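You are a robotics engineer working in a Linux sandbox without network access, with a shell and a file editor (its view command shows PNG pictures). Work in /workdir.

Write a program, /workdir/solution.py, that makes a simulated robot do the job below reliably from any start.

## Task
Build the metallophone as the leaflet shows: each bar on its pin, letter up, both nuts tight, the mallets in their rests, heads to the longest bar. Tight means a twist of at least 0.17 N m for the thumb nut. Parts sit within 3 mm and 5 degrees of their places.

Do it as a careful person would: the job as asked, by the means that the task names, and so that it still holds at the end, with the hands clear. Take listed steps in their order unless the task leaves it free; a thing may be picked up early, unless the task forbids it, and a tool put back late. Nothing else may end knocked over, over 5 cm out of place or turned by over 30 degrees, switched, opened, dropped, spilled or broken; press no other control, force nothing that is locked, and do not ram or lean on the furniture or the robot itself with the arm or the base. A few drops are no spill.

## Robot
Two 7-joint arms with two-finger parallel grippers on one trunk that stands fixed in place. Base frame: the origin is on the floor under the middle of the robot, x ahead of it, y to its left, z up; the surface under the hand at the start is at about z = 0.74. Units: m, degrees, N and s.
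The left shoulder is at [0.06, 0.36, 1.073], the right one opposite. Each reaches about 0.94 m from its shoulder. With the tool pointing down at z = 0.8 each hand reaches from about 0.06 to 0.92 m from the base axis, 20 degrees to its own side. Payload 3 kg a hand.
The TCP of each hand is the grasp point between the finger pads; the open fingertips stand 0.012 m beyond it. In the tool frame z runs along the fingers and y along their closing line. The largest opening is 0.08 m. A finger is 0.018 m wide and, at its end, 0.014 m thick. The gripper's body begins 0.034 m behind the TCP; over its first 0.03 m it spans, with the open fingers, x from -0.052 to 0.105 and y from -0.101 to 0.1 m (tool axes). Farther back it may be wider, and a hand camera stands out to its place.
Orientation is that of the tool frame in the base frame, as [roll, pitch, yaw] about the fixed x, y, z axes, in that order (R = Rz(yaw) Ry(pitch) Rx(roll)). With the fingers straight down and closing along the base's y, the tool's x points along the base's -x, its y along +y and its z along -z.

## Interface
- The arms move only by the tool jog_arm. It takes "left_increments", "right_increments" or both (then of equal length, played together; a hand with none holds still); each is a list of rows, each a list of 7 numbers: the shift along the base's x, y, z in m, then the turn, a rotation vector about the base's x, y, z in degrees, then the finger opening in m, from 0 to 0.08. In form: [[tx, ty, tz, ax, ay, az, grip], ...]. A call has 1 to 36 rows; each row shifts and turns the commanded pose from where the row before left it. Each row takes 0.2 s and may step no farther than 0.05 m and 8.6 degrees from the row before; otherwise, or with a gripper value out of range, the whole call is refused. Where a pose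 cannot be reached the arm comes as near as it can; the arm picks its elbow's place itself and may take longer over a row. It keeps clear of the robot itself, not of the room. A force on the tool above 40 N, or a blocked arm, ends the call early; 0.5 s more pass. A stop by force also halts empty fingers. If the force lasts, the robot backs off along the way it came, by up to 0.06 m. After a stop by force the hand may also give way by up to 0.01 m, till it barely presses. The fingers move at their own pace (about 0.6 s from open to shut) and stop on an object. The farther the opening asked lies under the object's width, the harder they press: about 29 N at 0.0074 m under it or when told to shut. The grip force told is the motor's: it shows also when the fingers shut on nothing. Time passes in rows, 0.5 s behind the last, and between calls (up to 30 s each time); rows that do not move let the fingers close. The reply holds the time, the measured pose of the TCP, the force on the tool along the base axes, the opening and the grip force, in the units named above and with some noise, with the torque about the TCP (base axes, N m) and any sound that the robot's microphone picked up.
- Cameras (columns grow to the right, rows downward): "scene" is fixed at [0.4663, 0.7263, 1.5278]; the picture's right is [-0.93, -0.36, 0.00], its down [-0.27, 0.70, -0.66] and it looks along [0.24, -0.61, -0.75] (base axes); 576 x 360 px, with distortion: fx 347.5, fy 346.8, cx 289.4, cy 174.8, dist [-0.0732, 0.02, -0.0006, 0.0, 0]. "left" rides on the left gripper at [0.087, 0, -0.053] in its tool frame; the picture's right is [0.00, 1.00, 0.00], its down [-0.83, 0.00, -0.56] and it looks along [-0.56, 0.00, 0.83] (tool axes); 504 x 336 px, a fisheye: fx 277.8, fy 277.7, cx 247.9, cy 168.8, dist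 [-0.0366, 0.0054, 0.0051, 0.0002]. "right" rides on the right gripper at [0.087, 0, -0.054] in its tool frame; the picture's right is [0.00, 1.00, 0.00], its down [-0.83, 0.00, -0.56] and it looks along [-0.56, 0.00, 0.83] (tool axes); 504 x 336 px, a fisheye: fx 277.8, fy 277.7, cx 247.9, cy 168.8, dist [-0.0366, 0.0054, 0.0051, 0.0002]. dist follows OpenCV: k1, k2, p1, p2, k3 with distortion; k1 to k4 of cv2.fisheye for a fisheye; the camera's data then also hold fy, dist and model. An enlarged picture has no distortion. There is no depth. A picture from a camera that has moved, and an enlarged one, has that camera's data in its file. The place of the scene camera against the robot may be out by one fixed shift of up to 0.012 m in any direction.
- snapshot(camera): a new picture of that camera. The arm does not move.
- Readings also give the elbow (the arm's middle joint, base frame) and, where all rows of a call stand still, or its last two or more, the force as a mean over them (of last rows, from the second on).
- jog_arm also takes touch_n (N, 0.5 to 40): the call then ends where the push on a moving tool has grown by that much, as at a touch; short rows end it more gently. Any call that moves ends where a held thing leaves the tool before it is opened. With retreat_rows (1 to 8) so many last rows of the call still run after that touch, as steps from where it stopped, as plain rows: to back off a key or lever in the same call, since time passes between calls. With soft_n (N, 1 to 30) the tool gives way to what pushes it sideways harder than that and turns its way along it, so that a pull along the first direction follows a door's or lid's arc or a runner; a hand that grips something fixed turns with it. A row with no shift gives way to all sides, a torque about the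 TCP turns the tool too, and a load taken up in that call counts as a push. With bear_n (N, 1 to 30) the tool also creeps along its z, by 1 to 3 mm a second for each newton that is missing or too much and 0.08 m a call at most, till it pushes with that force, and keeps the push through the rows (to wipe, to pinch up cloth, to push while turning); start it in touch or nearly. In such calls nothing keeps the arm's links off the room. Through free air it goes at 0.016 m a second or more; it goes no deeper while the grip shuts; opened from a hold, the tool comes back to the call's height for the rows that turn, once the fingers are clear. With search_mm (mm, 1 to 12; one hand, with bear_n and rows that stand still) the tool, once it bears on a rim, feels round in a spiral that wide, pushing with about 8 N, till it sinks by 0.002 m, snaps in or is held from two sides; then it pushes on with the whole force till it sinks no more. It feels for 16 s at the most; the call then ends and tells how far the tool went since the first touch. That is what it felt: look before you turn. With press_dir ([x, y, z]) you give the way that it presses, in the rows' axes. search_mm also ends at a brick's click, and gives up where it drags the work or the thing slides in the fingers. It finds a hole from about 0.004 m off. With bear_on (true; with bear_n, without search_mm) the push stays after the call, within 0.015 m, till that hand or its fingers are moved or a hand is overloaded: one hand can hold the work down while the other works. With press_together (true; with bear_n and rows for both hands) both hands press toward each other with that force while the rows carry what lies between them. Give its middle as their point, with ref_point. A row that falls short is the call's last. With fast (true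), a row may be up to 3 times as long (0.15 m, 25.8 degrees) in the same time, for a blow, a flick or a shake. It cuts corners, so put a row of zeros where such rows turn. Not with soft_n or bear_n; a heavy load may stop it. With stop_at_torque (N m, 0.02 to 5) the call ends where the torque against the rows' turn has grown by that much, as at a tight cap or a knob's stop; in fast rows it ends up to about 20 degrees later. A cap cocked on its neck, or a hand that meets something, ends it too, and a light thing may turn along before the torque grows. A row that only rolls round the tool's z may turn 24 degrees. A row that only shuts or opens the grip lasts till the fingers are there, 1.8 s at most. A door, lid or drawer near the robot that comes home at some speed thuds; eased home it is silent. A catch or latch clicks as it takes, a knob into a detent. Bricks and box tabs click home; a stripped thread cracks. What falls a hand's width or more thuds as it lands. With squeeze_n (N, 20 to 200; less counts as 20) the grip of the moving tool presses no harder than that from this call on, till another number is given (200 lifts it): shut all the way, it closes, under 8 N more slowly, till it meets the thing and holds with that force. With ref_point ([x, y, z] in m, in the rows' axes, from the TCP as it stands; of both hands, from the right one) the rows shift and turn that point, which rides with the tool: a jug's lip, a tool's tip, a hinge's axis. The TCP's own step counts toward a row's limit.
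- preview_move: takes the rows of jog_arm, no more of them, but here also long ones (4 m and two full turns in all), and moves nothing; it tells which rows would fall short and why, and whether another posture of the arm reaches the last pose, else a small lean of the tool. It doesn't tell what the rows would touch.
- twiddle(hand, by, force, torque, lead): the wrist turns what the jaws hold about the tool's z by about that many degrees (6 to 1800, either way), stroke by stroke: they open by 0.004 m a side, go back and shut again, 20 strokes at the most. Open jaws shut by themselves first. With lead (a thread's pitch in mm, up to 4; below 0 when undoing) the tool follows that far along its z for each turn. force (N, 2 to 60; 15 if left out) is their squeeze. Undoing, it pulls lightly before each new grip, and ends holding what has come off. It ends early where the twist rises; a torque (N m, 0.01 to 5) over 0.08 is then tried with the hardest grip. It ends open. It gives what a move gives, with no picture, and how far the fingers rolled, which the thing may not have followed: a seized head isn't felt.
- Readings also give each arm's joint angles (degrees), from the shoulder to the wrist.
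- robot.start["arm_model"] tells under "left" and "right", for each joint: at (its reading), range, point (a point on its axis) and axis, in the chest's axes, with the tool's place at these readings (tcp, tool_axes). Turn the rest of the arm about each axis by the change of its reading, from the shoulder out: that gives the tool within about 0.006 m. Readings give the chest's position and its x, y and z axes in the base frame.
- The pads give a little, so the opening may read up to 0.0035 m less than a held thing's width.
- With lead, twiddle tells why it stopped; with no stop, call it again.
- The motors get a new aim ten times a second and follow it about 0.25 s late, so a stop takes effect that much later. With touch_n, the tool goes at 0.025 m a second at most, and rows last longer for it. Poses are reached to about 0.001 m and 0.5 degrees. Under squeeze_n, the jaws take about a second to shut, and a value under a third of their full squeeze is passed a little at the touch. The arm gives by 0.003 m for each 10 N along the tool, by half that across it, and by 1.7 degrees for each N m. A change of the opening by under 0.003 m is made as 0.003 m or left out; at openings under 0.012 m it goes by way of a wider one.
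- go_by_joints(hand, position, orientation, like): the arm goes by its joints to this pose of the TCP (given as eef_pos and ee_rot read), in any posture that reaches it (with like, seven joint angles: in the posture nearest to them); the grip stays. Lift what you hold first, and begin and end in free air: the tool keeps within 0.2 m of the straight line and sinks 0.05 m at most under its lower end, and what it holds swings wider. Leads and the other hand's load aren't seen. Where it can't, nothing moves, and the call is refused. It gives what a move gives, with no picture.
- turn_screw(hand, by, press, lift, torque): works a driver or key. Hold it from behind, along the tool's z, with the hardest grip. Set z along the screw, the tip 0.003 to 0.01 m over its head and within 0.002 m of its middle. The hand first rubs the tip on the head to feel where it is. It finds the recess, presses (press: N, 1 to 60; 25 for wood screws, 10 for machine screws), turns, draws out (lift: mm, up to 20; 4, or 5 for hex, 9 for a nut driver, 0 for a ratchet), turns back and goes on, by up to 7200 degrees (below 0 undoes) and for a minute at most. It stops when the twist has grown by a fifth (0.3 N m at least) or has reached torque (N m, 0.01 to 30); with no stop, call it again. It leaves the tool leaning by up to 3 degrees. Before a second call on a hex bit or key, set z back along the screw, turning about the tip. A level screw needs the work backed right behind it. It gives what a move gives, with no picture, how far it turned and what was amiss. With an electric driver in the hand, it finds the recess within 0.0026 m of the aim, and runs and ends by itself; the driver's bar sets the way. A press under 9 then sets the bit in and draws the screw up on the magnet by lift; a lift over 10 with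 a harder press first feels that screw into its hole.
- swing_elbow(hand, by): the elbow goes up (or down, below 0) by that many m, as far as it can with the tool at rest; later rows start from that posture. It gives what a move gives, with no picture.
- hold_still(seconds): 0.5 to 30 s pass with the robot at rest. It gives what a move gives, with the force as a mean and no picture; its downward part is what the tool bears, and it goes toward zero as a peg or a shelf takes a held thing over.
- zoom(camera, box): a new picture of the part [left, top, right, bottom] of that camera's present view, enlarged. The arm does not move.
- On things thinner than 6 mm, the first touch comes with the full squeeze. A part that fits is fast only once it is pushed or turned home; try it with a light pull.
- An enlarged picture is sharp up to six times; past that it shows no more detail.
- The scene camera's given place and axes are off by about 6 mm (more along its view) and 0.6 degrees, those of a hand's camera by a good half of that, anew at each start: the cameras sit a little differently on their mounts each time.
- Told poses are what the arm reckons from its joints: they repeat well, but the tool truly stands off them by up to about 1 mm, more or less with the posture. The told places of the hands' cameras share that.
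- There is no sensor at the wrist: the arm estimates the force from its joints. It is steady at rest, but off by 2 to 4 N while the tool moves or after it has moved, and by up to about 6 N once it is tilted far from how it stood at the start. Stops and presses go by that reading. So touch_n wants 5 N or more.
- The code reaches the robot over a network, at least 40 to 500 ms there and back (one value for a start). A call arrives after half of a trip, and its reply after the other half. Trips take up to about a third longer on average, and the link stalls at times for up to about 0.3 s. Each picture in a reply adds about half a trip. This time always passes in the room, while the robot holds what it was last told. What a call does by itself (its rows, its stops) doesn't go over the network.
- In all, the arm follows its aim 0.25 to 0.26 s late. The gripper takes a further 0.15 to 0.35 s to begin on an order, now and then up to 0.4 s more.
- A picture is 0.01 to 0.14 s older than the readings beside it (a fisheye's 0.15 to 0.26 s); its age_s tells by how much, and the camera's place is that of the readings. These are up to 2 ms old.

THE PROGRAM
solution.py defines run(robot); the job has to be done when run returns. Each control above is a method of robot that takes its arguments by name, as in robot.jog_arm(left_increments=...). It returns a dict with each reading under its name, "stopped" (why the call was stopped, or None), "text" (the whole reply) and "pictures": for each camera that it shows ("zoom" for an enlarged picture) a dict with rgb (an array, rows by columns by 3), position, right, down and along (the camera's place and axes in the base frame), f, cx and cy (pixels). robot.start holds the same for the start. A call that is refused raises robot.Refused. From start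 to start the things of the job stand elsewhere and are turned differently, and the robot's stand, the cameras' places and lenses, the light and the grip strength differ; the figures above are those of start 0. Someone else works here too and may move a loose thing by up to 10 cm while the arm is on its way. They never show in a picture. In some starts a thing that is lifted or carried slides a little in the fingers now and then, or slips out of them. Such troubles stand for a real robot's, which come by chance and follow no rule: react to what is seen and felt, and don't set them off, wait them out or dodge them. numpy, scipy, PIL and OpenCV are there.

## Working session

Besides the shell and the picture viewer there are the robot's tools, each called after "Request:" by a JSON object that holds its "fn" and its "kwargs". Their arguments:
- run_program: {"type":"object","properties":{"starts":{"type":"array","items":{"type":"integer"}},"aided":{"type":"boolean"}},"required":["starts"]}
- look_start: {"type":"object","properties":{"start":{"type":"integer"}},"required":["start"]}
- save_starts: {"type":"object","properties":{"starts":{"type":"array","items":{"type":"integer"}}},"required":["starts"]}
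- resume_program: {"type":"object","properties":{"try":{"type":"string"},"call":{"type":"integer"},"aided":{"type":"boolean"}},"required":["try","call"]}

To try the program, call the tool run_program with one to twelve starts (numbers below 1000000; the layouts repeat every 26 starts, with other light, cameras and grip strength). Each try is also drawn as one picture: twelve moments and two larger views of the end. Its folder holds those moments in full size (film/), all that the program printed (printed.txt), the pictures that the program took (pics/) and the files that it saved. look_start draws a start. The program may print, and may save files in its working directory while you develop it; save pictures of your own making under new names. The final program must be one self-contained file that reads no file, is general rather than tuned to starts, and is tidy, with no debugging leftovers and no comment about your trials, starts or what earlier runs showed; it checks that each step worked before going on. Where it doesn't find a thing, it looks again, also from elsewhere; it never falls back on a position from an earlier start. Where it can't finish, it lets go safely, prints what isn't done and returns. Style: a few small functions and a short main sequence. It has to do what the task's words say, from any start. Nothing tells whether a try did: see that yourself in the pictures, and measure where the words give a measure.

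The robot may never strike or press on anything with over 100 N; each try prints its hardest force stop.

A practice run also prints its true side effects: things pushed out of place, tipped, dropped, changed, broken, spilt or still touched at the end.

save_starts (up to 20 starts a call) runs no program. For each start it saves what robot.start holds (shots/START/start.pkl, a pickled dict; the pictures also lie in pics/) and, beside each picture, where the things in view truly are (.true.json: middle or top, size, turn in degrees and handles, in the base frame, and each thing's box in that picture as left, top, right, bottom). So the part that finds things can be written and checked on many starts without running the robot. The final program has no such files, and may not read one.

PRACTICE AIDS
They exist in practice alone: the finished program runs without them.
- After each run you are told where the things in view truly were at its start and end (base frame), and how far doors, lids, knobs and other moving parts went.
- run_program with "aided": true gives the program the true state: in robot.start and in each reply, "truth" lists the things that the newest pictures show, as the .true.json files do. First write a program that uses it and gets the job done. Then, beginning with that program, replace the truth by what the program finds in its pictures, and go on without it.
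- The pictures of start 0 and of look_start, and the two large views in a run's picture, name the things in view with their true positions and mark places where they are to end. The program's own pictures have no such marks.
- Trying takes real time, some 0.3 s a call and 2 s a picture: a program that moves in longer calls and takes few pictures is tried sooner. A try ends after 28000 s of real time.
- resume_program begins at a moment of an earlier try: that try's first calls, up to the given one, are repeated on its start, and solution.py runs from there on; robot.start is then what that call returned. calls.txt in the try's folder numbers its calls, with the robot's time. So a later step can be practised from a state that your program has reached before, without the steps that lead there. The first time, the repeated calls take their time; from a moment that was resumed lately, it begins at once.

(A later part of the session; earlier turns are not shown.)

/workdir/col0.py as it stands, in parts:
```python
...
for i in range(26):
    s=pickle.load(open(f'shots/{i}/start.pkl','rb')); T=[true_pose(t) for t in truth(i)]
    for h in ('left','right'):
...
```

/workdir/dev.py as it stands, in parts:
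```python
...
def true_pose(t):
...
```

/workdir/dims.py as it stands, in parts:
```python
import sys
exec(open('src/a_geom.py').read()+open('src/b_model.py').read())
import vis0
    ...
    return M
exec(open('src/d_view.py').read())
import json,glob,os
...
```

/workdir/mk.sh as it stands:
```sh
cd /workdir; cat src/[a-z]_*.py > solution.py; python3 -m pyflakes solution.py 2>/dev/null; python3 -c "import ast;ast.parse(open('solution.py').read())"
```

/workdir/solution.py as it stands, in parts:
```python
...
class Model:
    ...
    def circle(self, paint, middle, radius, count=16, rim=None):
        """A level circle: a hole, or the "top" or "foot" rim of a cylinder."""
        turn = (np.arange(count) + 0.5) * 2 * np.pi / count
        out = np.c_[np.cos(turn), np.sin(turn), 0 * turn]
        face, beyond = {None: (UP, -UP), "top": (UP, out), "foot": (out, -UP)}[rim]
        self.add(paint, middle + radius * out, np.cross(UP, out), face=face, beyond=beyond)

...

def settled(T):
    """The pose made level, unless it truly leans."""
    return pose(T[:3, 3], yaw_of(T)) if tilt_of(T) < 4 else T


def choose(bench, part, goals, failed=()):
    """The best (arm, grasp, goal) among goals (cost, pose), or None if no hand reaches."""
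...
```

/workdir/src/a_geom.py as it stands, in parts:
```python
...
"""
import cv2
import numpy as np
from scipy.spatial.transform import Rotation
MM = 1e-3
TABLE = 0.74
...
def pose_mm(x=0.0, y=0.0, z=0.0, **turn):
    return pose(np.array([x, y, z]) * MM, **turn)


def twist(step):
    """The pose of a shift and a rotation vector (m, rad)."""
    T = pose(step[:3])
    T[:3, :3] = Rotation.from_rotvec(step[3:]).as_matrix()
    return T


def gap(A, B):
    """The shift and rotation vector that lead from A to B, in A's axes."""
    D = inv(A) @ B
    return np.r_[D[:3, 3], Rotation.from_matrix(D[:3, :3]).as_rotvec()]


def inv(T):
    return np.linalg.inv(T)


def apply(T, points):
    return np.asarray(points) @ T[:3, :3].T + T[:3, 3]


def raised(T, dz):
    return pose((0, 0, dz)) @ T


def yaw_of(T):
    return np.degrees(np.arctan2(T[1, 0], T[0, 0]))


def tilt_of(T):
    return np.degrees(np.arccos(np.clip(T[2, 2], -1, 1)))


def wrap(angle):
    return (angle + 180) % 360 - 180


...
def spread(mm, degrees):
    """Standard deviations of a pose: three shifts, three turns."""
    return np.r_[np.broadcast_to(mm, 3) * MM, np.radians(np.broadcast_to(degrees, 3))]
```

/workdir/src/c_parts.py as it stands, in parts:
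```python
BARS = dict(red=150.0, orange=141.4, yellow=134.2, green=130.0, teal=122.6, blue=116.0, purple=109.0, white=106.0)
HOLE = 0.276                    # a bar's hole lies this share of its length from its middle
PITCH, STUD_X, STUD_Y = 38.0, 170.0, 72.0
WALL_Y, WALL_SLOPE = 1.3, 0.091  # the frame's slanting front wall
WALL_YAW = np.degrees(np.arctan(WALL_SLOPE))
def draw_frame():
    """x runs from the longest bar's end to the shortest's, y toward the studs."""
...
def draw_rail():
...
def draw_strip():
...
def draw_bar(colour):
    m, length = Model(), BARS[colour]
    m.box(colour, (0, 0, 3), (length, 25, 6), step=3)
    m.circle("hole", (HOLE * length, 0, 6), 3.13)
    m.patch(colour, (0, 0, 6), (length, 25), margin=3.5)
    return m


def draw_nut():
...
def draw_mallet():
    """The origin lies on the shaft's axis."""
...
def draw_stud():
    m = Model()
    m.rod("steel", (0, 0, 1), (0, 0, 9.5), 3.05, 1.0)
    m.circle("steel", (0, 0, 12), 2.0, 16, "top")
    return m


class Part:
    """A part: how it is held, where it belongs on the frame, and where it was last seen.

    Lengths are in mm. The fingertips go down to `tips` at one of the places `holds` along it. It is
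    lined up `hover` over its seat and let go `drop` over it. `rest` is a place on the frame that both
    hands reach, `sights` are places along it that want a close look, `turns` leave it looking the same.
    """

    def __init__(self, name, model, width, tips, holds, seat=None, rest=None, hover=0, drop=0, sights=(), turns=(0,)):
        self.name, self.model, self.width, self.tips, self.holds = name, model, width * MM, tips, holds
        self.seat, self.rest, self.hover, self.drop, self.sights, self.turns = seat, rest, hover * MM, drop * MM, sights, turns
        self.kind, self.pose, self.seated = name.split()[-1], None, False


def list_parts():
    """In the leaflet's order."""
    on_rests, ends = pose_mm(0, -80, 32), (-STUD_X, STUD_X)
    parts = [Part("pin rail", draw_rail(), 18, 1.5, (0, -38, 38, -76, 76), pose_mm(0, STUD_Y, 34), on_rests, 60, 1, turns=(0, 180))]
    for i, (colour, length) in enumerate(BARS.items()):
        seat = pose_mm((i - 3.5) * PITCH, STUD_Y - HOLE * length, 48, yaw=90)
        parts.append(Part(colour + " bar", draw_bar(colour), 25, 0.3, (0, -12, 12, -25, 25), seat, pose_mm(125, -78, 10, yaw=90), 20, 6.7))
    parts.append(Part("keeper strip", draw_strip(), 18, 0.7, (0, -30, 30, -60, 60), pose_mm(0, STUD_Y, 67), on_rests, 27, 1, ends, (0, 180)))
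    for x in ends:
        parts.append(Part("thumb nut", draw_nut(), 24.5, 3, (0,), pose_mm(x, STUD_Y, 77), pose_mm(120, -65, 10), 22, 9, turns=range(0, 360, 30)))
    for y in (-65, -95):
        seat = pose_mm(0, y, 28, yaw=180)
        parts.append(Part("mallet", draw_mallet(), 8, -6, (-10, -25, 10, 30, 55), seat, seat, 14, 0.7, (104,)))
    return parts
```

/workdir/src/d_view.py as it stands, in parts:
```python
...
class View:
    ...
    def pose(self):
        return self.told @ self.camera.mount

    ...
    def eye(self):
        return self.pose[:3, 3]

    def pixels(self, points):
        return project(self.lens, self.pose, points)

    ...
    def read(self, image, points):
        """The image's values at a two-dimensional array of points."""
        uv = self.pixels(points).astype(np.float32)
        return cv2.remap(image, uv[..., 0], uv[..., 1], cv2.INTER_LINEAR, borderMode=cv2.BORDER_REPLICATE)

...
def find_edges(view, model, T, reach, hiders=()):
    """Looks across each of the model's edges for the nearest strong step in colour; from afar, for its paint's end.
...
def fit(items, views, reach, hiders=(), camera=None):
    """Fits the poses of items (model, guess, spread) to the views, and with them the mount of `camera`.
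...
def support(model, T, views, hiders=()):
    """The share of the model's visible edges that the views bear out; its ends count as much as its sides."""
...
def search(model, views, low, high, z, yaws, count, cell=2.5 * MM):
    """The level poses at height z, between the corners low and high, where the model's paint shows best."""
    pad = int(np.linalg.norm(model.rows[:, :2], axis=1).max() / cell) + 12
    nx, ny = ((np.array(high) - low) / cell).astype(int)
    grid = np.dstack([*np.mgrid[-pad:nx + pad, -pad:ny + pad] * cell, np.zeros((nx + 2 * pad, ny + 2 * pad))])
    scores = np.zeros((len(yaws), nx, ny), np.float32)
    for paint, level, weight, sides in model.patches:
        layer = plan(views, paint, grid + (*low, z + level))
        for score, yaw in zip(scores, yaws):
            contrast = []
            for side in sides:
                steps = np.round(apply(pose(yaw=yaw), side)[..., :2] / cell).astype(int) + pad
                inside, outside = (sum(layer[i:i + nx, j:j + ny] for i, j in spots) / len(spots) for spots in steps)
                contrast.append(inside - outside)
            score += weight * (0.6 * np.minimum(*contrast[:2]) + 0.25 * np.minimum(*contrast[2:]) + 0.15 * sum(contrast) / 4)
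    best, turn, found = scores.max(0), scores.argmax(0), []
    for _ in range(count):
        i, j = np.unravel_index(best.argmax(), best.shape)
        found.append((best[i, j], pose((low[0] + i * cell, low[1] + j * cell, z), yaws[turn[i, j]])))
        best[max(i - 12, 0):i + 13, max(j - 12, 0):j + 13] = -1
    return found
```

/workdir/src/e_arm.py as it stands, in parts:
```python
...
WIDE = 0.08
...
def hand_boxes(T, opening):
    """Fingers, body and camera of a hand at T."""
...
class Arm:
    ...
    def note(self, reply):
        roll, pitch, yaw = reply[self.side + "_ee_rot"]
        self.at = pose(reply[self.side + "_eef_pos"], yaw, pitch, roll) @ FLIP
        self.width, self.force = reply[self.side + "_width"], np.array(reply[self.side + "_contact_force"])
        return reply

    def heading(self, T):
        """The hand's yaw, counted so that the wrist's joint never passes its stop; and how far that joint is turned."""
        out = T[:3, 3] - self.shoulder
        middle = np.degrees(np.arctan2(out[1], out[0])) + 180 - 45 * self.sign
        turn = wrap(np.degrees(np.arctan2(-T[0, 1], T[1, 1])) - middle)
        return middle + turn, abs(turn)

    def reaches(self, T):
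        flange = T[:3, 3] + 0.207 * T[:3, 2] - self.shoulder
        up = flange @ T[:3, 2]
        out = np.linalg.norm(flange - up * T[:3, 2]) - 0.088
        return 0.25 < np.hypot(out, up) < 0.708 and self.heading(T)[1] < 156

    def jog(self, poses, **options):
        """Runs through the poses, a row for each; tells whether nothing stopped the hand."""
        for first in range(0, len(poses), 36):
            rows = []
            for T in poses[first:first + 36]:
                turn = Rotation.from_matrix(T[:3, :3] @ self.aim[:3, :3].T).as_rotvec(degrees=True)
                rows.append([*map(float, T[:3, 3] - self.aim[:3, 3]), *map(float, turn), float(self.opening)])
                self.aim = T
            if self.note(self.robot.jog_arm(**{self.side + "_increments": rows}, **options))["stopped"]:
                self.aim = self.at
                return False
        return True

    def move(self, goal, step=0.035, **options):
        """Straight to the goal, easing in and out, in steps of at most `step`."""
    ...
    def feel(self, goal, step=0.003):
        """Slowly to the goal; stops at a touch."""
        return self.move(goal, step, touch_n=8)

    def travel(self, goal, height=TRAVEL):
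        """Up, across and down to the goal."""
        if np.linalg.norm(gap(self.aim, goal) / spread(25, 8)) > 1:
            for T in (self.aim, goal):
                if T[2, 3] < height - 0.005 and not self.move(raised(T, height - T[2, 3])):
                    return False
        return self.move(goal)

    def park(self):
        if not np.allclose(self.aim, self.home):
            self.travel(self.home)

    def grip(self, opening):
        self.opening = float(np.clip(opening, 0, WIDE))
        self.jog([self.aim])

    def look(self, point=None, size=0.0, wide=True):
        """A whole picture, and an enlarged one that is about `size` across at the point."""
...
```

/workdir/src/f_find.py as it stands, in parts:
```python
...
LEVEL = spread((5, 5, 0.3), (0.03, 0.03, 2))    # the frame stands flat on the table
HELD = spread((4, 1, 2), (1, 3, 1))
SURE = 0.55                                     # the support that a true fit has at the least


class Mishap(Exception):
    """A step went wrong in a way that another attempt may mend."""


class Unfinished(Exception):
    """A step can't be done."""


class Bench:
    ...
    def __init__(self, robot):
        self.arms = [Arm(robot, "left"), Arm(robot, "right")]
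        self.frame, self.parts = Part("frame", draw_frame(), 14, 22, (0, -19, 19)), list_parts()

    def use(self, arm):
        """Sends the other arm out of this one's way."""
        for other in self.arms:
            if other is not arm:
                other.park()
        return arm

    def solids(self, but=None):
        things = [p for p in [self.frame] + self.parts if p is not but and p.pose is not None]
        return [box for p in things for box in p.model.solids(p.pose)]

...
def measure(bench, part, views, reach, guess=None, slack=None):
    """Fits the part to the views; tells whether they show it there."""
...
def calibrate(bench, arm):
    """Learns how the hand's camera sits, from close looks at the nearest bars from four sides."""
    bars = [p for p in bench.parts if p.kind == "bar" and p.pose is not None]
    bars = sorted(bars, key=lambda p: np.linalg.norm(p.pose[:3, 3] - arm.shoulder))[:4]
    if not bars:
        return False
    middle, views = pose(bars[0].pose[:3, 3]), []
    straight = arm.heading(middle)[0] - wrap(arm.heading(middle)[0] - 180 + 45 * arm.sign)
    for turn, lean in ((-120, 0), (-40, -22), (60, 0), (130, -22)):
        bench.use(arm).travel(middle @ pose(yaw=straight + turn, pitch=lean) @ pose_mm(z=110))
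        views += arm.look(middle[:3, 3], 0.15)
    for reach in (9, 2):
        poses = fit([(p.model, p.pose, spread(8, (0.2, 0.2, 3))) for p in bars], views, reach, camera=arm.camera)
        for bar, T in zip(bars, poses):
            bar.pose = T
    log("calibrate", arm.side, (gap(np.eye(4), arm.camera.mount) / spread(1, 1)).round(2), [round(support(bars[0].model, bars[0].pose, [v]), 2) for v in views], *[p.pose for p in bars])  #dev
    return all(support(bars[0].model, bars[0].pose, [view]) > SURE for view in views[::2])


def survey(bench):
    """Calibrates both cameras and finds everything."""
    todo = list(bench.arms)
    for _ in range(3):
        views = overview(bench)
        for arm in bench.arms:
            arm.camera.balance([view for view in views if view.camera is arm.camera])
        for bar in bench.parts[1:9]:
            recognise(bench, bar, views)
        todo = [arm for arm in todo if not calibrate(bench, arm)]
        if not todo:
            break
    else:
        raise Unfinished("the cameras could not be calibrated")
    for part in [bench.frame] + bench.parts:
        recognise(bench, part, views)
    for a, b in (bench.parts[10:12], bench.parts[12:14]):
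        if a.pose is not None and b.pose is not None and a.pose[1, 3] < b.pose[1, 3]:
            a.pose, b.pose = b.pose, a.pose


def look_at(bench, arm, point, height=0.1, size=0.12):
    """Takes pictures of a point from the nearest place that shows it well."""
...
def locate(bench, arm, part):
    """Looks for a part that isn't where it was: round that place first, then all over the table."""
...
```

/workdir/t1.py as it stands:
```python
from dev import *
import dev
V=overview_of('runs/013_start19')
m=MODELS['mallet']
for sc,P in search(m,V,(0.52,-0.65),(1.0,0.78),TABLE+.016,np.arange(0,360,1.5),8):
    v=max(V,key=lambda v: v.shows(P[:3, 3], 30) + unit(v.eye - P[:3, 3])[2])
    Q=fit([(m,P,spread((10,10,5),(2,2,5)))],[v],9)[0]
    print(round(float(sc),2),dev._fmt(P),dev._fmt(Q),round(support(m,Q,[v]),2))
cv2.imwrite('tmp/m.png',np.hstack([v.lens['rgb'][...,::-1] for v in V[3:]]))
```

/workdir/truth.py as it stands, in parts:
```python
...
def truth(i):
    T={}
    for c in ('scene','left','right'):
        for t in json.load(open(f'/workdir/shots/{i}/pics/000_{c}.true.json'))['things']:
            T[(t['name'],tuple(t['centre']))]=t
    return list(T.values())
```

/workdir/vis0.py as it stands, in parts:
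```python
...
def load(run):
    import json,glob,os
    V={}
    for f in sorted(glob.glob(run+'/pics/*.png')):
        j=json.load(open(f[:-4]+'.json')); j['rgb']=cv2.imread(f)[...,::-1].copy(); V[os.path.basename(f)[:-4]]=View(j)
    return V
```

View /workdir/tmp/m.png

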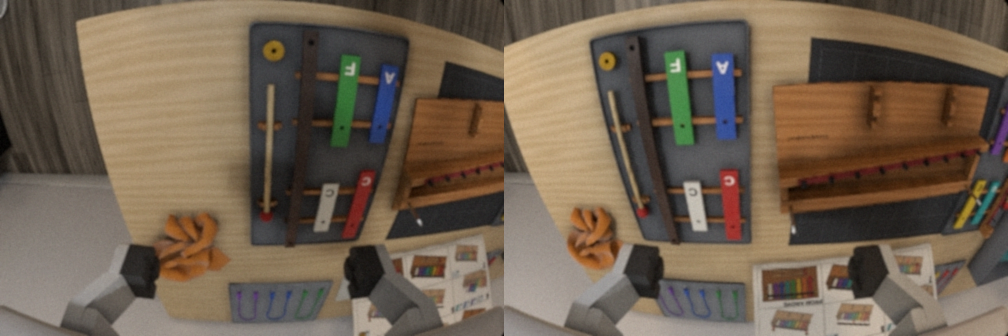

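```bash
cd /workdir && python3 - <<'EOF'
import re
def sub(f,a,b):
    s=open(f).read(); assert s.count(a)==1,(f,a,s.count(a)); open(f,'w').write(s.replace(a,b))
sub('src/d_view.py','scores = np.zeros((len(yaws), nx, ny), np.float32)','scores = np.ones((len(yaws), nx, ny), np.float32)')
sub('src/d_view.py','''            score += weight * (0.6 * np.minimum(*contrast[:2]) + 0.25 * np.minimum(*contrast[2:]) + 0.15 * sum(contrast) / 4)
''','''            blend = 0.6 * np.minimum(*contrast[:2]) + 0.25 * np.minimum(*contrast[2:]) + 0.15 * sum(contrast) / 4
            score *= (np.maximum(blend, 0) + 0.02) ** weight
''')
s=open('src/c_parts.py').read()
s=s[:s.index('class Part:')]+'''class Part:
    """A part: how it is held, where it belongs on the frame, and where it was last seen.

    Lengths are in mm. The fingertips go down to one of the heights `tips` at one of the places `holds`
    along it, the best first. It is lined up `hover` over its seat. `rest` is a place on the frame that
    both hands reach, `sights` are places along it that want a close look, `turns` leave it looking the same.
    """

    def __init__(self, name, model, width, tips, holds, seat=None, rest=None, hover=0, sights=(), turns=(0,)):
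        self.name, self.model, self.width, self.tips, self.holds = name, model, width * MM, tips, holds
        self.seat, self.rest, self.hover, self.sights, self.turns = seat, rest, hover * MM, sights, turns
        self.kind, self.pose, self.seated = name.split()[-1], None, False


def list_parts():
    """In the leaflet's order."""
    on_rests, ends = pose_mm(0, -80, 32), (-STUD_X, STUD_X)
    parts = [Part("pin rail", draw_rail(), 18, (-6, 0.5), (19, -19, 57, -57, 95, -95), pose_mm(0, STUD_Y, 34), on_rests, 61,
                  turns=(0, 180))]
    for i, (colour, length) in enumerate(BARS.items()):
        seat = pose_mm((i - 3.5) * PITCH, STUD_Y - HOLE * length, 48, yaw=90)
        parts.append(Part(colour + " bar", draw_bar(colour), 25, (-4, 0.4, 2.5), (0, -12, 12, -25, 25), seat,
                          pose_mm(125, -78, 10, yaw=90), 21))
    parts.append(Part("keeper strip", draw_strip(), 18, (-6, 0.5, 4), (0, -30, 30, -60, 60), pose_mm(0, STUD_Y, 67), on_rests, 28,
                      ends, (0, 180)))
    for x in ends:
        parts.append(Part("thumb nut", draw_nut(), 24.5, (1.5, 5), (0,), pose_mm(x, STUD_Y, 77), pose_mm(120, -65, 10), 22,
                          turns=range(0, 360, 30)))
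    for y in (-65, -95):
        seat = pose_mm(0, y, 28, yaw=180)
        parts.append(Part("mallet", draw_mallet(), 8, (-10, -3.5), (-10, -25, 10, 30, 55), seat, seat, 14, (104,)))
    return parts
'''
open('src/c_parts.py','w').write(s)
sub('src/e_arm.py','''                turn = Rotation.from_matrix(T[:3, :3] @ self.aim[:3, :3].T).as_rotvec(degrees=True)
                rows.append([*map(float, T[:3, 3] - self.aim[:3, 3]), *map(float, turn), float(self.opening)])
                self.aim = T
            if self.note(self.robot.jog_arm(**{self.side + "_increments": rows}, **options))["stopped"]:
                self.aim = self.at
                return False
''','''                shift = np.round(T[:3, 3] - self.aim[:3, 3], 4)
                turn = Rotation.from_matrix(T[:3, :3] @ self.aim[:3, :3].T).as_rotvec(degrees=True)
                rows.append([*map(float, shift), *map(float, turn), float(self.opening)])
                self.aim = pose(self.aim[:3, 3] + shift - T[:3, 3]) @ T
            if self.note(self.robot.jog_arm(**{self.side + "_increments": rows}, **options))["stopped"]:
                self.aim = self.at
                return False
            self.aim = self.aim @ twist(gap(self.aim, self.at) / 4)
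''')
sub('src/e_arm.py','''        """Runs through the poses, a row for each; tells whether nothing stopped the hand."""''','''        """Runs through the poses, a row for each; tells whether nothing stopped the hand.

        The robot takes steps only, so `aim` keeps count of them and is drawn toward the readings.
        """''')
sub('src/e_arm.py','''        if not np.allclose(self.aim, self.home):
''','''        if np.linalg.norm((self.aim - self.home)[:3, 3]) > 0.02:
''')
sub('src/e_arm.py','''    def travel(self''','''    def stir(self, goal, radius):
        """Down to the goal along a tight spiral, which shakes a hole off any ledge that it meets."""
        count = int(8 * (self.aim[2, 3] - goal[2, 3]) / 0.0015) + 8
        steps = np.arange(1, count + 1)
        radii = radius * np.minimum(np.minimum(steps, count - steps) / 6, 1)
        shifts = np.c_[radii * np.cos(steps * np.pi / 4), radii * np.sin(steps * np.pi / 4),
                       (self.aim[2, 3] - goal[2, 3]) * (1 - steps / count)]
        return self.jog([pose(shift) @ goal for shift in shifts], touch_n=16)

    def travel(self''')
sub('src/f_find.py','''class Mishap(Exception):
    """A step went wrong in a way that another attempt may mend."""
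''','''class Mishap(Exception):
    """A step went wrong in a way that another attempt may mend; `lost` has to be looked for first."""

    def __init__(self, reason, lost=None):
        super().__init__(reason)
        self.lost = lost
''')
sub('src/f_find.py','''Part("frame", draw_frame(), 14, 22, (0, -19, 19)), list_parts()
''','''Part("frame", draw_frame(), 14, (22,), (0, -19, 19)), list_parts()
        self.surroundings = []
''')
sub('src/f_find.py','[(p.model, p.pose, spread(8, (0.2, 0.2, 3))) for p in bars]','[(p.model, settled(p.pose), spread(8, (0.2, 0.2, 3))) for p in bars]')
sub('src/f_find.py','''            a.pose, b.pose = b.pose, a.pose
''','''            a.pose, b.pose = b.pose, a.pose
    ys = [part.pose[1, 3] for part in bench.parts if part.pose is not None]
    bench.surroundings = [(pose((1.3, y, TABLE)), np.array([0.49, 0.5, 0.15])) for y in (min(ys) - 0.535, max(ys) + 0.535)]
''')
sub('src/f_find.py','''    """Calibrates both cameras and finds everything."""''','''    """Calibrates both cameras and finds everything; the room beside the far ends of the trays counts as taken."""''')
sub('src/a_geom.py','''def wrap(angle)''','''def settled(T):
    """The pose made level, unless it truly leans."""
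    return pose(T[:3, 3], yaw_of(T)) if tilt_of(T) < 4 else T


def wrap(angle)''')
EOF
cat > src/g_job.py <<'EOF'


# ---------------------------------------------------------------- choosing a grasp

PLAY = 0.009    # how much wider than a part the fingers come down
SLACK = 0.006   # and how much wider they open to let go


def crowding(T, opening, boxes):
    """How many points of a hand at T lie inside the boxes."""
    points = []
    for box, half in hand_boxes(T, opening):
        grid = np.meshgrid(*[np.linspace(-h, h, 2 + int(h / 0.004)) for h in half[:2]], [-half[2], 0.003 - half[2], 0])
        points.append(apply(box, np.stack(grid, -1).reshape(-1, 3)))
    points = np.vstack(points)
    return sum(np.all(np.abs(apply(inv(box), points)) < half, 1).sum() for box, half in boxes
               if np.linalg.norm(box[:3, 3] - T[:3, 3]) < np.linalg.norm(half) + 0.15)


def lowest_release(part, T, boxes):
    """How far over T the hand has to stay for its fingers to clear the boxes, shut and open."""
    for drop in np.arange(0, 0.016, 0.0005):
        if not any(crowding(raised(T, drop - 0.0007), part.width + more, boxes) for more in (0, SLACK)):
            break
    return drop


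def grasps(part):
    """Ways to hold the part, as (cost, the hand's pose in the part's axes)."""
    line = pose_mm(0, WALL_Y, yaw=WALL_YAW) if part.kind == "frame" else np.eye(4)
    turns, leans = (part.turns, (0,)) if part.kind == "nut" else ((0, 180), (0, 12, 22, 30, -12, -22))
    for (i, x), (j, tips), turn, lean in product(enumerate(part.holds), enumerate(part.tips), turns, leans):
        z = tips + 12 * np.cos(np.radians(lean)) + 7 * abs(np.sin(np.radians(lean)))
        cost = 14 * i + 50 * j + max(lean, -1.5 * lean) + 60 * (part.kind == "bar" and turn != 0)
        yield cost, line @ pose_mm(x, 0, z, yaw=turn, pitch=-lean)


def choose(bench, part, goals, failed=()):
    """The best (arm, grasp, goal) among the goals (cost, pose); hand poses that have failed come last."""
    here, options = settled(part.pose), []
    for arm, (cost, grasp) in product(bench.arms, grasps(part)):
        start = here @ grasp
        if arm.reaches(start) and arm.reaches(raised(start, 0.06)):
            cost += 100 * sum(np.linalg.norm(gap(start, T) / spread(8, 20)) < 1 for T in failed)
            for extra, goal in goals:
                if arm.reaches(goal @ grasp):
                    (a, wrist_a), (b, wrist_b) = arm.heading(start), arm.heading(goal @ grasp)
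                    options.append((cost + extra + abs(a - b) / 20 + max(wrist_a, wrist_b) / 50, arm, grasp, goal))
    if not options:
        raise Unfinished(f"the {part.name} is out of reach")
    floor = np.clip(here[2, 3] - 0.004 * (part.kind == "mallet"), TABLE - 0.002, TABLE + 0.0055)
    boxes = bench.solids(but=part) + bench.surroundings + [(pose((0.8, 0, floor - 0.5)), np.array([1, 1, 0.5]))]
    best = (np.inf,)
    for cost, arm, grasp, goal in sorted(options, key=lambda option: option[0]):
        if cost >= best[0]:
            break
        hits = crowding(here @ grasp, part.width + PLAY, boxes) + crowding(raised(goal @ grasp, 0.0125), part.width, boxes)
        best = min(best, (cost + 150 * np.log1p(hits), arm, grasp, goal), key=lambda option: option[0])
    log("choose", part.name, round(best[0]), best[1].side, best[2], best[3])  #dev
    return best[1:]


# ---------------------------------------------------------------- handling a part

def focus(part, T, hand):
    """Where to look closely: at the part, between the fingers and the camera."""
    return T[:3, 3] if part.kind == "nut" else apply(hand, (0.04, 0, hand[:3, 2] @ (T - hand)[:3, 3]))


def pick(bench, arm, part, grasp):
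    """Looks at the part while coming down and grips it; gives its pose in the hand."""
    views = [view for x in part.sights for view in look_at(bench, arm, apply(part.pose, (x * MM, 0, 0)), size=0.08)]
    bench.use(arm)
    for height, arm.opening, reach in ((0.07, WIDE, 6), (0.028, part.width + 0.03, 2)):
        hand = settled(part.pose) @ grasp
        arm.travel(raised(hand, height))
        latest = arm.look(focus(part, part.pose, hand), 0.12)
        views += latest
        if not measure(bench, part, views, reach) or support(part.model, part.pose, latest, bench.solids(but=part)) < SURE:
            raise Mishap("it isn't where it was", part)
    hand = settled(part.pose) @ grasp
    arm.grip(part.width + PLAY)
    if not arm.feel(hand, 0.005):
        if arm.at[2, 3] > hand[2, 3] + part.tips[-1] * MM + 0.014 - grasp[2, 3]:
            raise Mishap("the fingers met something", part)
        arm.move(raised(arm.aim, 0.0008))
    arm.grip(0)
    log("gripped", arm.width, inv(arm.at) @ part.pose, (gap(hand, arm.at) / spread(1, 1)).round(1), arm.force)  #dev
    check_grip(arm, part)
    return inv(arm.at) @ part.pose


def check_grip(arm, part):
    if abs(arm.width - part.width) > 0.004:
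        raise Mishap("it isn't in the fingers", part)


def check_hold(bench, arm, part, held):
    """Looks at the held part; gives its pose in the hand and the pictures."""
    check_grip(arm, part)
    views = arm.look(focus(part, arm.at @ held, arm.at), 0.12)
    if not any(measure(bench, part, views, reach, arm.at @ held, slack) for reach, slack in HELD):
        raise Mishap("it has moved in the fingers", part)
    log("held", inv(arm.at) @ part.pose)  #dev
    return inv(arm.at) @ part.pose, views


def anchor(bench, part, views):
    """The frame's pose as far as this part goes: bars go by the pin rail, and nuts by their stud."""
    if not any(measure(bench, bench.frame, views, reach) for reach in (2, 6)):
        raise Mishap("the frame isn't where it was", bench.frame)
    frame, rail = bench.frame.pose, bench.parts[0]
    if part.kind == "bar" and measure(bench, rail, views, 1.4, slack=spread((1, 1, 0.1), (0.03, 0.03, 0.1))):
        return rail.pose @ inv(rail.seat)
    if part.kind == "nut":
        guess = (draw_stud(), frame @ part.seat, spread((0.7, 0.7, 0.05), 0.01))
        stud = fit([guess], views, 1.4, part.model.solids(part.pose))[0]
        log("stud", gap(frame @ part.seat, stud)[:3] * 1000)  #dev
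        return stud @ inv(part.seat)
    return frame


def miss(part, goal):
    """How far off, sideways, the part would come down where it matters."""
    xs = {"rail": (-STUD_X, STUD_X), "strip": (-STUD_X, STUD_X), "mallet": (-50, 85), "nut": (0,)}.get(part.kind, (0, 35))
    points = np.outer(xs, (MM, 0, 0))
    return np.linalg.norm((apply(part.pose, points) - apply(goal, points))[:, :2], axis=1).max()


def carry(arm, part, goal):
    arm.move(raised(arm.aim, 0.02), 0.01)
    check_grip(arm, part)
    arm.travel(goal)


def line_up(bench, arm, part, held, place):
    """Brings the held part over its seat by eye; gives its pose in the hand and the seat's pose."""
    for attempt in range(5):
        held, views = check_hold(bench, arm, part, held)
        goal = anchor(bench, part, views) @ place
        log("align", round(miss(part, goal) * 1000, 2), (gap(goal, part.pose) / spread(1, 1)).round(2))  #dev
        if attempt and miss(part, goal) < (0.6 + 0.15 * attempt) * MM:
            break
        if attempt:
            arm.move(raised(arm.aim, 0.006))
        arm.move(raised(goal @ inv(held), part.hover))
    return held, goal


def insert(bench, arm, part, held, place):
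    """Lowers the held part onto its seat, or as near over it as the fingers can go."""
    for attempt in range(4):
        held, goal = line_up(bench, arm, part, held, place)
        hand = goal @ inv(held)
        drop = lowest_release(part, hand, bench.solids(but=part))
        if part.kind in ("rail", "strip"):
            arm.stir(raised(hand, 0.07 - place[2, 3]), (2 + 0.7 * attempt) * MM)
        if part.kind not in ("rail", "strip") or arm.at[2, 3] < hand[2, 3] + 0.073 - place[2, 3]:
            arm.feel(raised(hand, drop))
        after, _ = check_hold(bench, arm, part, held)
        log("lowered", round(drop * 1000, 1), (gap(goal, part.pose) / spread(1, 1)).round(2), arm.force)  #dev
        if part.pose[2, 3] < goal[2, 3] + drop + 0.003 and tilt_of(inv(held) @ after) < 3:
            return
        held = after
        arm.move(raised(hand, part.hover + 0.012), 0.005)
    raise Mishap("it won't go onto its seat", part)


def set_down(arm, part, hand):
    """Lowers the held part till it stands, with the hand at about this pose."""
    arm.travel(raised(hand, 0.02))
    arm.feel(hand)
    let_go(arm, part)


def let_go(arm, part):
    arm.grip(part.width + SLACK)
    arm.move(raised(arm.aim, 0.035), 0.01)


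def inspect(bench, arm, part):
    """Looks where a part has come to lie."""
    arm.opening = WIDE
    arm.move(raised(arm.aim, 0.025))
    views = arm.look(focus(part, part.pose, raised(arm.at, -0.06)), 0.14)
    for x in part.sights:
        views += look_at(bench, arm, apply(part.pose, (x * MM, 0, 0)))
    if part is not bench.frame:
        measure(bench, bench.frame, views, 2)
    if not any(measure(bench, part, views, reach) for reach in (2, 9)):
        raise Mishap("it isn't where it was put", part)


def in_place(bench, part):
    """Whether the part lies on its seat; if so it goes with the frame from now on."""
    seat = bench.frame.pose @ part.seat
    part.pose = min((part.pose @ pose(yaw=turn) for turn in part.turns), key=lambda T: np.linalg.norm(gap(seat, T)[3:]))
    off = np.abs(gap(seat, part.pose) / spread(1, 1))
    log("offset", part.name, (gap(seat, part.pose) / spread(1, 1)).round(2))  #dev
    angle = max(off[3:5] if part.kind == "nut" else off[4:])
    part.seated = np.hypot(*off[:2]) < (1.8 if part.kind == "mallet" else 3) and off[2] < 2 and angle < 4
    return part.seated


def recover(bench, arm, part, origin, mishap):
    """Puts back what the hand still holds, and looks for what has gone astray."""
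    log("MISHAP", part.name, mishap)  #dev
    if arm.opening == 0 and arm.width > 0.003:
        part.pose = origin[0]
        arm.move(raised(arm.aim, 0.02), 0.01)
        set_down(arm, part, origin[1])
    else:
        arm.move(raised(arm.aim, 0.04), 0.01)
    if mishap.lost:
        locate(bench, arm, mishap.lost)


# ---------------------------------------------------------------- the job

def bring_frame_near(bench):
    """Sets the frame between the trays, studs to the back, where both hands reach it."""
    frame = bench.frame
    if frame.pose is None:
        locate(bench, bench.arms[0], frame)
    ys = np.array([p.pose[1, 3] for p in bench.parts if p.kind == "bar" and p.pose is not None])
    goal = pose((0.68, (ys[ys > frame.pose[1, 3]].min() + ys[ys < frame.pose[1, 3]].max()) / 2, TABLE), -90)
    for _ in range(5):
        if np.linalg.norm(gap(goal, frame.pose) / spread(12, 4)) < 1:
            return
        arm, grasp, _ = choose(bench, frame, [(0, goal)])
        origin = frame.pose, frame.pose @ grasp
        try:
            hand = goal @ inv(pick(bench, arm, frame, grasp))
            arm.move(raised(arm.aim, 0.032), 0.01)
            check_grip(arm, frame)
            arm.move(raised(hand, 0.032), 0.02)
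            check_grip(arm, frame)
            arm.move(hand, 0.004, touch_n=16)
            let_go(arm, frame)
            frame.pose = goal
            inspect(bench, arm, frame)
        except Mishap as mishap:
            recover(bench, arm, frame, origin, mishap)


def install(bench, part):
    """Brings a part onto its seat, by way of its rest where it has to change hands."""
    failed = []
    for _ in range(10):
        if part.pose is None:
            locate(bench, bench.arms[0], part)
        frame = bench.frame.pose
        places = [(0, part.seat)] + [(45, part.rest)] * int(np.linalg.norm((frame @ part.rest - part.pose)[:2, 3]) > 0.03)
        arm, grasp, goal = choose(bench, part, [(cost, frame @ T @ pose(yaw=turn)) for cost, T in places for turn in part.turns], failed)
        place, origin = inv(frame) @ goal, (part.pose, settled(part.pose) @ grasp)
        try:
            held = pick(bench, arm, part, grasp)
            origin = part.pose, arm.at
            if np.allclose(place[:3, 3], part.seat[:3, 3]):
                carry(arm, part, raised(goal @ inv(held), part.hover + 0.014))
                if part.kind == "nut":
                    screw_on(bench, arm, part, held, place)
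                else:
                    insert(bench, arm, part, held, place)
                let_go(arm, part)
            else:
                carry(arm, part, raised(goal @ inv(held), 0.03))
                set_down(arm, part, goal @ inv(check_hold(bench, arm, part, held)[0]))
            part.pose = bench.frame.pose @ place
            inspect(bench, arm, part)
            if in_place(bench, part):
                return
        except Mishap as mishap:
            failed.append(origin[1])
            recover(bench, arm, part, origin, mishap)
    raise Unfinished(f"the {part.name} isn't in its place")


def screw_on(bench, arm, nut, held, place):
    held, goal = line_up(bench, arm, nut, held, place)
    dbg_checkpoint(bench, held=held, goal=goal, side=arm.side)  #dev
    raise Unfinished("nut")  #dev


def run(robot):
    bench = Bench(robot)
    try:
        survey(bench)
        bring_frame_near(bench)
        for part in bench.parts:
            if not part.seated:
                install(bench, part)
    except Unfinished as reason:
        print("Not done:", reason)
EOF
python3 - <<'EOF'
def sub(f,a,b):
    s=open(f).read(); assert s.count(a)==1,(f,a,s.count(a)); open(f,'w').write(s.replace(a,b))
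sub('/workdir/src/a_geom.py','import cv2\n','from itertools import product\n\nimport cv2\n')
sub('/workdir/src/f_find.py','''HELD = spread((4, 1, 2), (1, 3, 1))
''','''HELD = [(2, spread((0.5, 0.5, 3), (0.5, 1, 0.5))), (6, spread((2, 1, 6), (1, 4, 1))), (14, spread((8, 2, 8), (3, 12, 3)))]
''')
EOF
cat > src/z_dev.py <<'EOF'


import os, pickle, time
_D = dict(t=0, n=0, k=0, truth=[], t0=time.time())
def _fmt(a):
    if isinstance(a, np.ndarray) and a.shape == (4, 4):
        e = Rotation.from_matrix(a[:3, :3]).as_euler("xyz", degrees=True)
        return "[%.1f %.1f %.1f|%.1f %.1f %.1f]" % (*(a[:3, 3] * 1000), *e)
    if isinstance(a, np.ndarray): return "(" + " ".join("%g" % round(float(v), 2) for v in a.ravel()) + ")"
    if isinstance(a, list): return "[" + " ".join(map(_fmt, a)) + "]"
    return str(a)
def log(*a):
    with open("log.txt", "a") as f: f.write("%d t%.0f " % (_D["n"], _D["t"]) + " ".join(map(_fmt, a)) + "\n")
def dbg_err(part, T):
    c = apply(T, (0, 0, dict(bar=3, frame=44.5, rail=16.5, strip=5, nut=6.5, mallet=0)[part.kind] * MM))
    near = [t for t in _D["truth"] if part.kind in t["name"] and "tray" not in t["name"] and (part.kind != "bar" or part.name.split()[0] in t["name"])]
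    if not near: return ""
    t = min(near, key=lambda t: np.linalg.norm(c - t["centre"]))
    return "err " + _fmt(((c - t["centre"]) * 1000).round(1)) + " tilt %s" % t.get("tilt")
def dbg_fit(part, views, T, guess, sure, hiders):
    _D["k"] += 1
    log("  fit#%d" % _D["k"], part.name, round(sure, 2), T, "d", (gap(guess, T) / spread(1, 1)).round(1), dbg_err(part, T))
    ims = []
    for v in views[-2:]:
        im = np.ascontiguousarray(v.lens["rgb"][..., ::-1]).copy()
        pl, out, off, cl, px = find_edges(v, part.model, T, 0.0015, hiders)
        for p, o, c, x in zip(v.pixels(pl), off, cl, px):
            cv2.circle(im, tuple(int(q) for q in np.round(p * 16)), 12, (0, 255, 0) if abs(o) < 2.5e-4 + .6 * x and c > .3 else (255, 0, 255), -1, cv2.LINE_AA, 4)
        ims.append(cv2.copyMakeBorder(im, 0, max(0, 504 - im.shape[0]), 0, max(0, 504 - im.shape[1]), 0)[:504, :504])
    cv2.imwrite("fit%03d.jpg" % _D["k"], np.hstack(ims))
    if _D["truth"]:
        pickle.dump(dict(name=part.name, T=T, guess=guess, hiders=hiders, truth=_D["truth"], views=[({**v.lens, "rgb": cv2.imencode(".png", v.lens["rgb"])[1]}, v.camera.mount, v.camera.cast, v.hand) for v in views]), open("fit%03d.pkl" % _D["k"], "wb"))
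class _Spy:
    def __init__(s, r): s.r = r; s.start = r.start; s.Refused = r.Refused
    def __getattr__(s, name):
        def call(**k):
            out = getattr(s.r, name)(**k); _D["n"] += 1; _D["t"] = out.get("time_s", _D["t"])
            if name == "snapshot" and out.get("truth"): _D["truth"] = out["truth"]
            if out.get("stopped"): log("STOP", name, out["stopped"][:90 if "as much as was asked" in out["stopped"] else 300])
            rest = [l for l in out.get("text", "").split("\n") if not l.startswith(("chest", "left_", "right_", "time_s", "left joints", "right joints", "stopped", "truth")) and l.strip()]
            if rest and name not in ("snapshot", "zoom"): log("TEXT", name, " / ".join(rest)[:500])
            return out
        return call
def dbg_checkpoint(bench, **more):
    state = dict(n=_D["n"], k=_D["k"], more=more, surroundings=bench.surroundings, parts=[(p.pose, p.seated) for p in [bench.frame] + bench.parts],
                 arms=[{**{k: v for k, v in vars(a).items() if k not in ("robot", "camera")}, "cam": vars(a.camera)} for a in bench.arms])
    pickle.dump(state, open("ck%d.pkl" % _D["n"], "wb")); log("CHECKPOINT", _D["n"])
def dbg_restore(robot, path):
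    import types
    state = pickle.load(open(path, "rb"))
    bench = _Bench(types.SimpleNamespace(start=pickle.load(open("/workdir/shots/0/start.pkl", "rb"))))
    for a, d in zip(bench.arms, state["arms"]):
        vars(a.camera).update(d.pop("cam")); vars(a).update(d); a.robot = _Spy(robot)
    for p, (p.pose, p.seated) in zip([bench.frame] + bench.parts, state["parts"]): pass
    bench.surroundings = state["surroundings"]; _D.update(n=state["n"], k=state["k"], more=state["more"])
    return bench
_Bench, _run, _install = Bench, run, install
def install(bench, part):
    log("=====", part.name); dbg_checkpoint(bench); _install(bench, part)
def run(robot):
    global Bench, survey, bring_frame_near
    if "RESUME" in globals():
        Bench = lambda r: dbg_restore(r, RESUME); survey = bring_frame_near = lambda b: None
    else: Bench = lambda r: _Bench(_Spy(r))
    _run(robot); log("END real", round(time.time() - _D["t0"]))
EOF
cat > res.sh <<'EOF'
# usage: sh res.sh run ck  -> solution.py that resumes from that checkpoint
cd /workdir; sh mk.sh; echo "RESUME='$(ls -d /workdir/runs/$1_*)/ck$2.pkl'" >> solution.py; [ -n "$3" ] && cat $3 >> solution.py; true
EOF
sh mk.sh; python3 t1.py | head -3; cat > t_choose.py <<'EOF'
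from dev import *
import types,time,dev
dev.log=lambda *a: print(*map(dev._fmt,a))
for i in map(int,sys.argv[1:]):
    s=pickle.load(open(f'shots/{i}/start.pkl','rb')); b=Bench(types.SimpleNamespace(start=s))
    T=sorted([true_pose(t) for t in truth(i)],key=lambda t:-t[1][1,3])
    for p in [b.frame]+b.parts:
        k=p.name.split()[0] if p.kind=='bar' else p.kind
        j=[n for n,_ in T].index(k); p.pose=T.pop(j)[1]
    ys = np.array([p.pose[1, 3] for p in b.parts if p.kind == "bar"]); f=b.frame
    middle = (ys[ys > f.pose[1, 3]].min() + ys[ys < f.pose[1, 3]].max()) / 2
    ys=[p.pose[1,3] for p in b.parts]; b.surroundings=[(pose((1.3, y, TABLE)), np.array([0.49, 0.5, 0.15])) for y in (min(ys) - 0.535, max(ys) + 0.535)]
    goal = pose((0.68, middle, TABLE), -90); t0=time.time(); choose(b,f,[(0,goal)]); f.pose=goal
    for p in b.parts:
        for k in range(2):
            goals=[(c,goal@pl@pose(yaw=t)) for c,pl in((0,p.seat),(45,p.rest))[:2-k] for t in p.turns]
            r=choose(b,p,goals); p.pose=r[2]
            if np.allclose(r[2][:3,3],(goal@p.seat)[:3,3]): print('     drop',lowest_release(p,r[2]@r[1],b.solids(but=p))); break
    print(time.time()-t0)
EOF
python3 t_choose.py 19 | paste -sd' ' | sed 's/choose/\n/g'
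```

```text
0.55 [770.0 480.0 756.0|0.0 0.0 0.0] [765.6 479.9 755.4|-0.0 0.0 -0.1] 0.87
0.4 [755.0 -330.0 756.0|0.0 0.0 0.0] [755.6 -330.6 754.2|0.0 1.1 0.5] 0.93
0.26 [980.0 485.0 756.0|0.0 0.0 -177.0] [981.3 485.7 756.3|-0.0 -0.2 -175.5] 0.28

 frame 1 left [0.0 1.3 34.0|0.0 0.0 -174.8] [680.0 76.5 740.0|0.0 0.0 -90.0] 
 pin rail 19 left [-19.0 0.0 6.0|0.0 0.0 180.0] [752.0 76.5 774.0|0.0 0.0 -90.0]      drop 0.007 
 red bar 60 right [0.0 0.0 9.2|0.0 -12.0 0.0] [602.0 -48.5 750.0|0.0 0.0 0.0] 
 red bar 52 left [0.0 0.0 12.4|0.0 0.0 0.0] [710.6 209.5 788.0|0.0 0.0 0.0]      drop 0.0 
 orange bar 3 left [0.0 0.0 8.0|0.0 0.0 0.0] [713.0 171.5 788.0|0.0 0.0 0.0]      drop 0.001 
 yellow bar 15 left [0.0 0.0 9.2|0.0 -12.0 0.0] [715.0 133.5 788.0|0.0 0.0 0.0]      drop 0.0115 
 green bar 15 right [0.0 0.0 9.2|0.0 -12.0 0.0] [716.1 95.5 788.0|0.0 0.0 0.0]      drop 0.0115 
 teal bar 15 left [0.0 0.0 9.2|0.0 -12.0 0.0] [718.2 57.5 788.0|0.0 0.0 0.0]      drop 0.0115 
 blue bar 2 right [0.0 0.0 8.0|0.0 0.0 0.0] [720.0 19.5 788.0|0.0 0.0 0.0]      drop 0.001 
 purple bar 3 left [0.0 0.0 8.0|0.0 0.0 0.0] [721.9 -18.5 788.0|0.0 0.0 0.0]      drop 0.001 
 white bar 15 right [0.0 0.0 9.2|0.0 -12.0 0.0] [722.7 -56.5 788.0|0.0 0.0 0.0]      drop 0.0115 
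 keeper strip 37 right [-30.0 0.0 7.2|0.0 12.0 180.0] [752.0 76.5 807.0|0.0 0.0 90.0]      drop 0.0 
 thumb nut 0 left [0.0 0.0 13.5|0.0 0.0 150.0] [752.0 246.5 817.0|0.0 0.0 0.0]      drop 0.0 
 thumb nut 0 right [0.0 0.0 13.5|0.0 0.0 -120.0] [752.0 -93.5 817.0|0.0 0.0 0.0]      drop 0.0 
 mallet 7 left [-10.0 0.0 2.0|0.0 0.0 0.0] [615.0 76.5 768.0|0.0 0.0 90.0]      drop 0.0 
 mallet 5 right [-10.0 0.0 2.0|0.0 0.0 180.0] [585.0 76.5 768.0|0.0 0.0 90.0]      drop 0.0 0.810368537902832
```

```bash
cd /workdir && cat > ed.py <<'EOF'
def sub(f,a,b):
    f='/workdir/src/'+f; s=open(f).read(); assert s.count(a)==1,(f,a,s.count(a)); open(f,'w').write(s.replace(a,b))
EOF
python3 - <<'EOF'
from ed import sub
sub('g_job.py','''    for drop in np.arange(0, 0.016, 0.0005):
        if not any(crowding(raised(T, drop - 0.0007), part.width + more, boxes) for more in (0, SLACK)):
            break
''','''    for drop in np.linspace(0.013, 0, 27):
        if any(crowding(raised(T, drop - 0.001), part.width + more, boxes) for more in (0, SLACK)):
            break
''')
EOF
sh mk.sh; python3 t_choose.py 19 | grep drop | paste -sd' '
```

```text
     drop 0.006499999999999999      drop 0.0      drop 0.010499999999999999      drop 0.011      drop 0.011      drop 0.011      drop 0.010499999999999999      drop 0.010499999999999999      drop 0.011      drop 0.0      drop 0.0      drop 0.0      drop 0.0      drop 0.0
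```

Request:
{"fn": "run_program", "kwargs": {"starts": [19], "aided": true}}

```text
start 19: the program ran to its end; ended at 857 s after 541 calls; force stops 0; side effects: none; picture: runs/018_start19/film.png
truly, at the start (base frame, m): metallophone frame middle [0.736, 0.079, 0.784], turned -84.0 degrees; pin rail middle [0.765, 0.438, 0.77], turned 0.0 degrees; keeper strip middle [0.754, -0.287, 0.759], turned 1.0 degrees; red tone bar middle [0.845, -0.174, 0.757], turned -89.0 degrees; orange tone bar middle [0.673, 0.385, 0.757], turned -90.0 degrees; yellow tone bar middle [0.858, 0.327, 0.757], turned -90.0 degrees; green tone bar middle [0.66, -0.235, 0.757], turned -89.0 degrees; teal tone bar middle [0.858, 0.385, 0.757], turned -90.0 degrees; blue tone bar middle [0.659, -0.177, 0.757], turned -89.0 degrees; purple tone bar middle [0.673, 0.327, 0.757], turned -90.0 degrees; white tone bar middle [0.845, -0.232, 0.757], turned -89.0 degrees; mallet middle [0.765, 0.483, 0.758], turned 180.0 degrees; mallet middle [0.754, -0.332, 0.758], turned -179.0 degrees; thumb nut middle [0.608, 0.481, 0.751], turned 180.0 degrees; thumb nut middle [0.597, -0.332, 0.751], turned -179.0 degrees; pin rail tray middle [0.765, 0.403, 0.749], turned -90.0 degrees
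truly, at the end (base frame, m): metallophone frame middle [0.68, 0.077, 0.784], turned -90.0 degrees; pin rail middle [0.752, 0.078, 0.79], turned -90.0 degrees; keeper strip middle [0.753, -0.29, 0.759], turned 1.0 degrees; red tone bar middle [0.711, 0.211, 0.791], turned -89.0 degrees; orange tone bar middle [0.713, 0.173, 0.791], turned -91.0 degrees; yellow tone bar middle [0.716, 0.135, 0.791], turned -89.0 degrees; green tone bar middle [0.717, 0.096, 0.791], turned -90.0 degrees; teal tone bar middle [0.719, 0.059, 0.791], turned -90.0 degrees; blue tone bar middle [0.721, 0.021, 0.791], turned -90.0 degrees; purple tone bar middle [0.722, -0.017, 0.791], turned -90.0 degrees; white tone bar middle [0.722, -0.055, 0.791], turned -90.0 degrees; mallet middle [0.766, 0.49, 0.758], turned -180.0 degrees; mallet middle [0.753, -0.336, 0.758], turned -179.0 degrees; thumb nut middle [0.609, 0.487, 0.751], turned -180.0 degrees; thumb nut middle [0.596, -0.334, 0.751], turned -180.0 degrees; keeper tray middle [0.753, -0.255, 0.749], turned -90.0 degrees
Not done: the white bar isn't in its place
```

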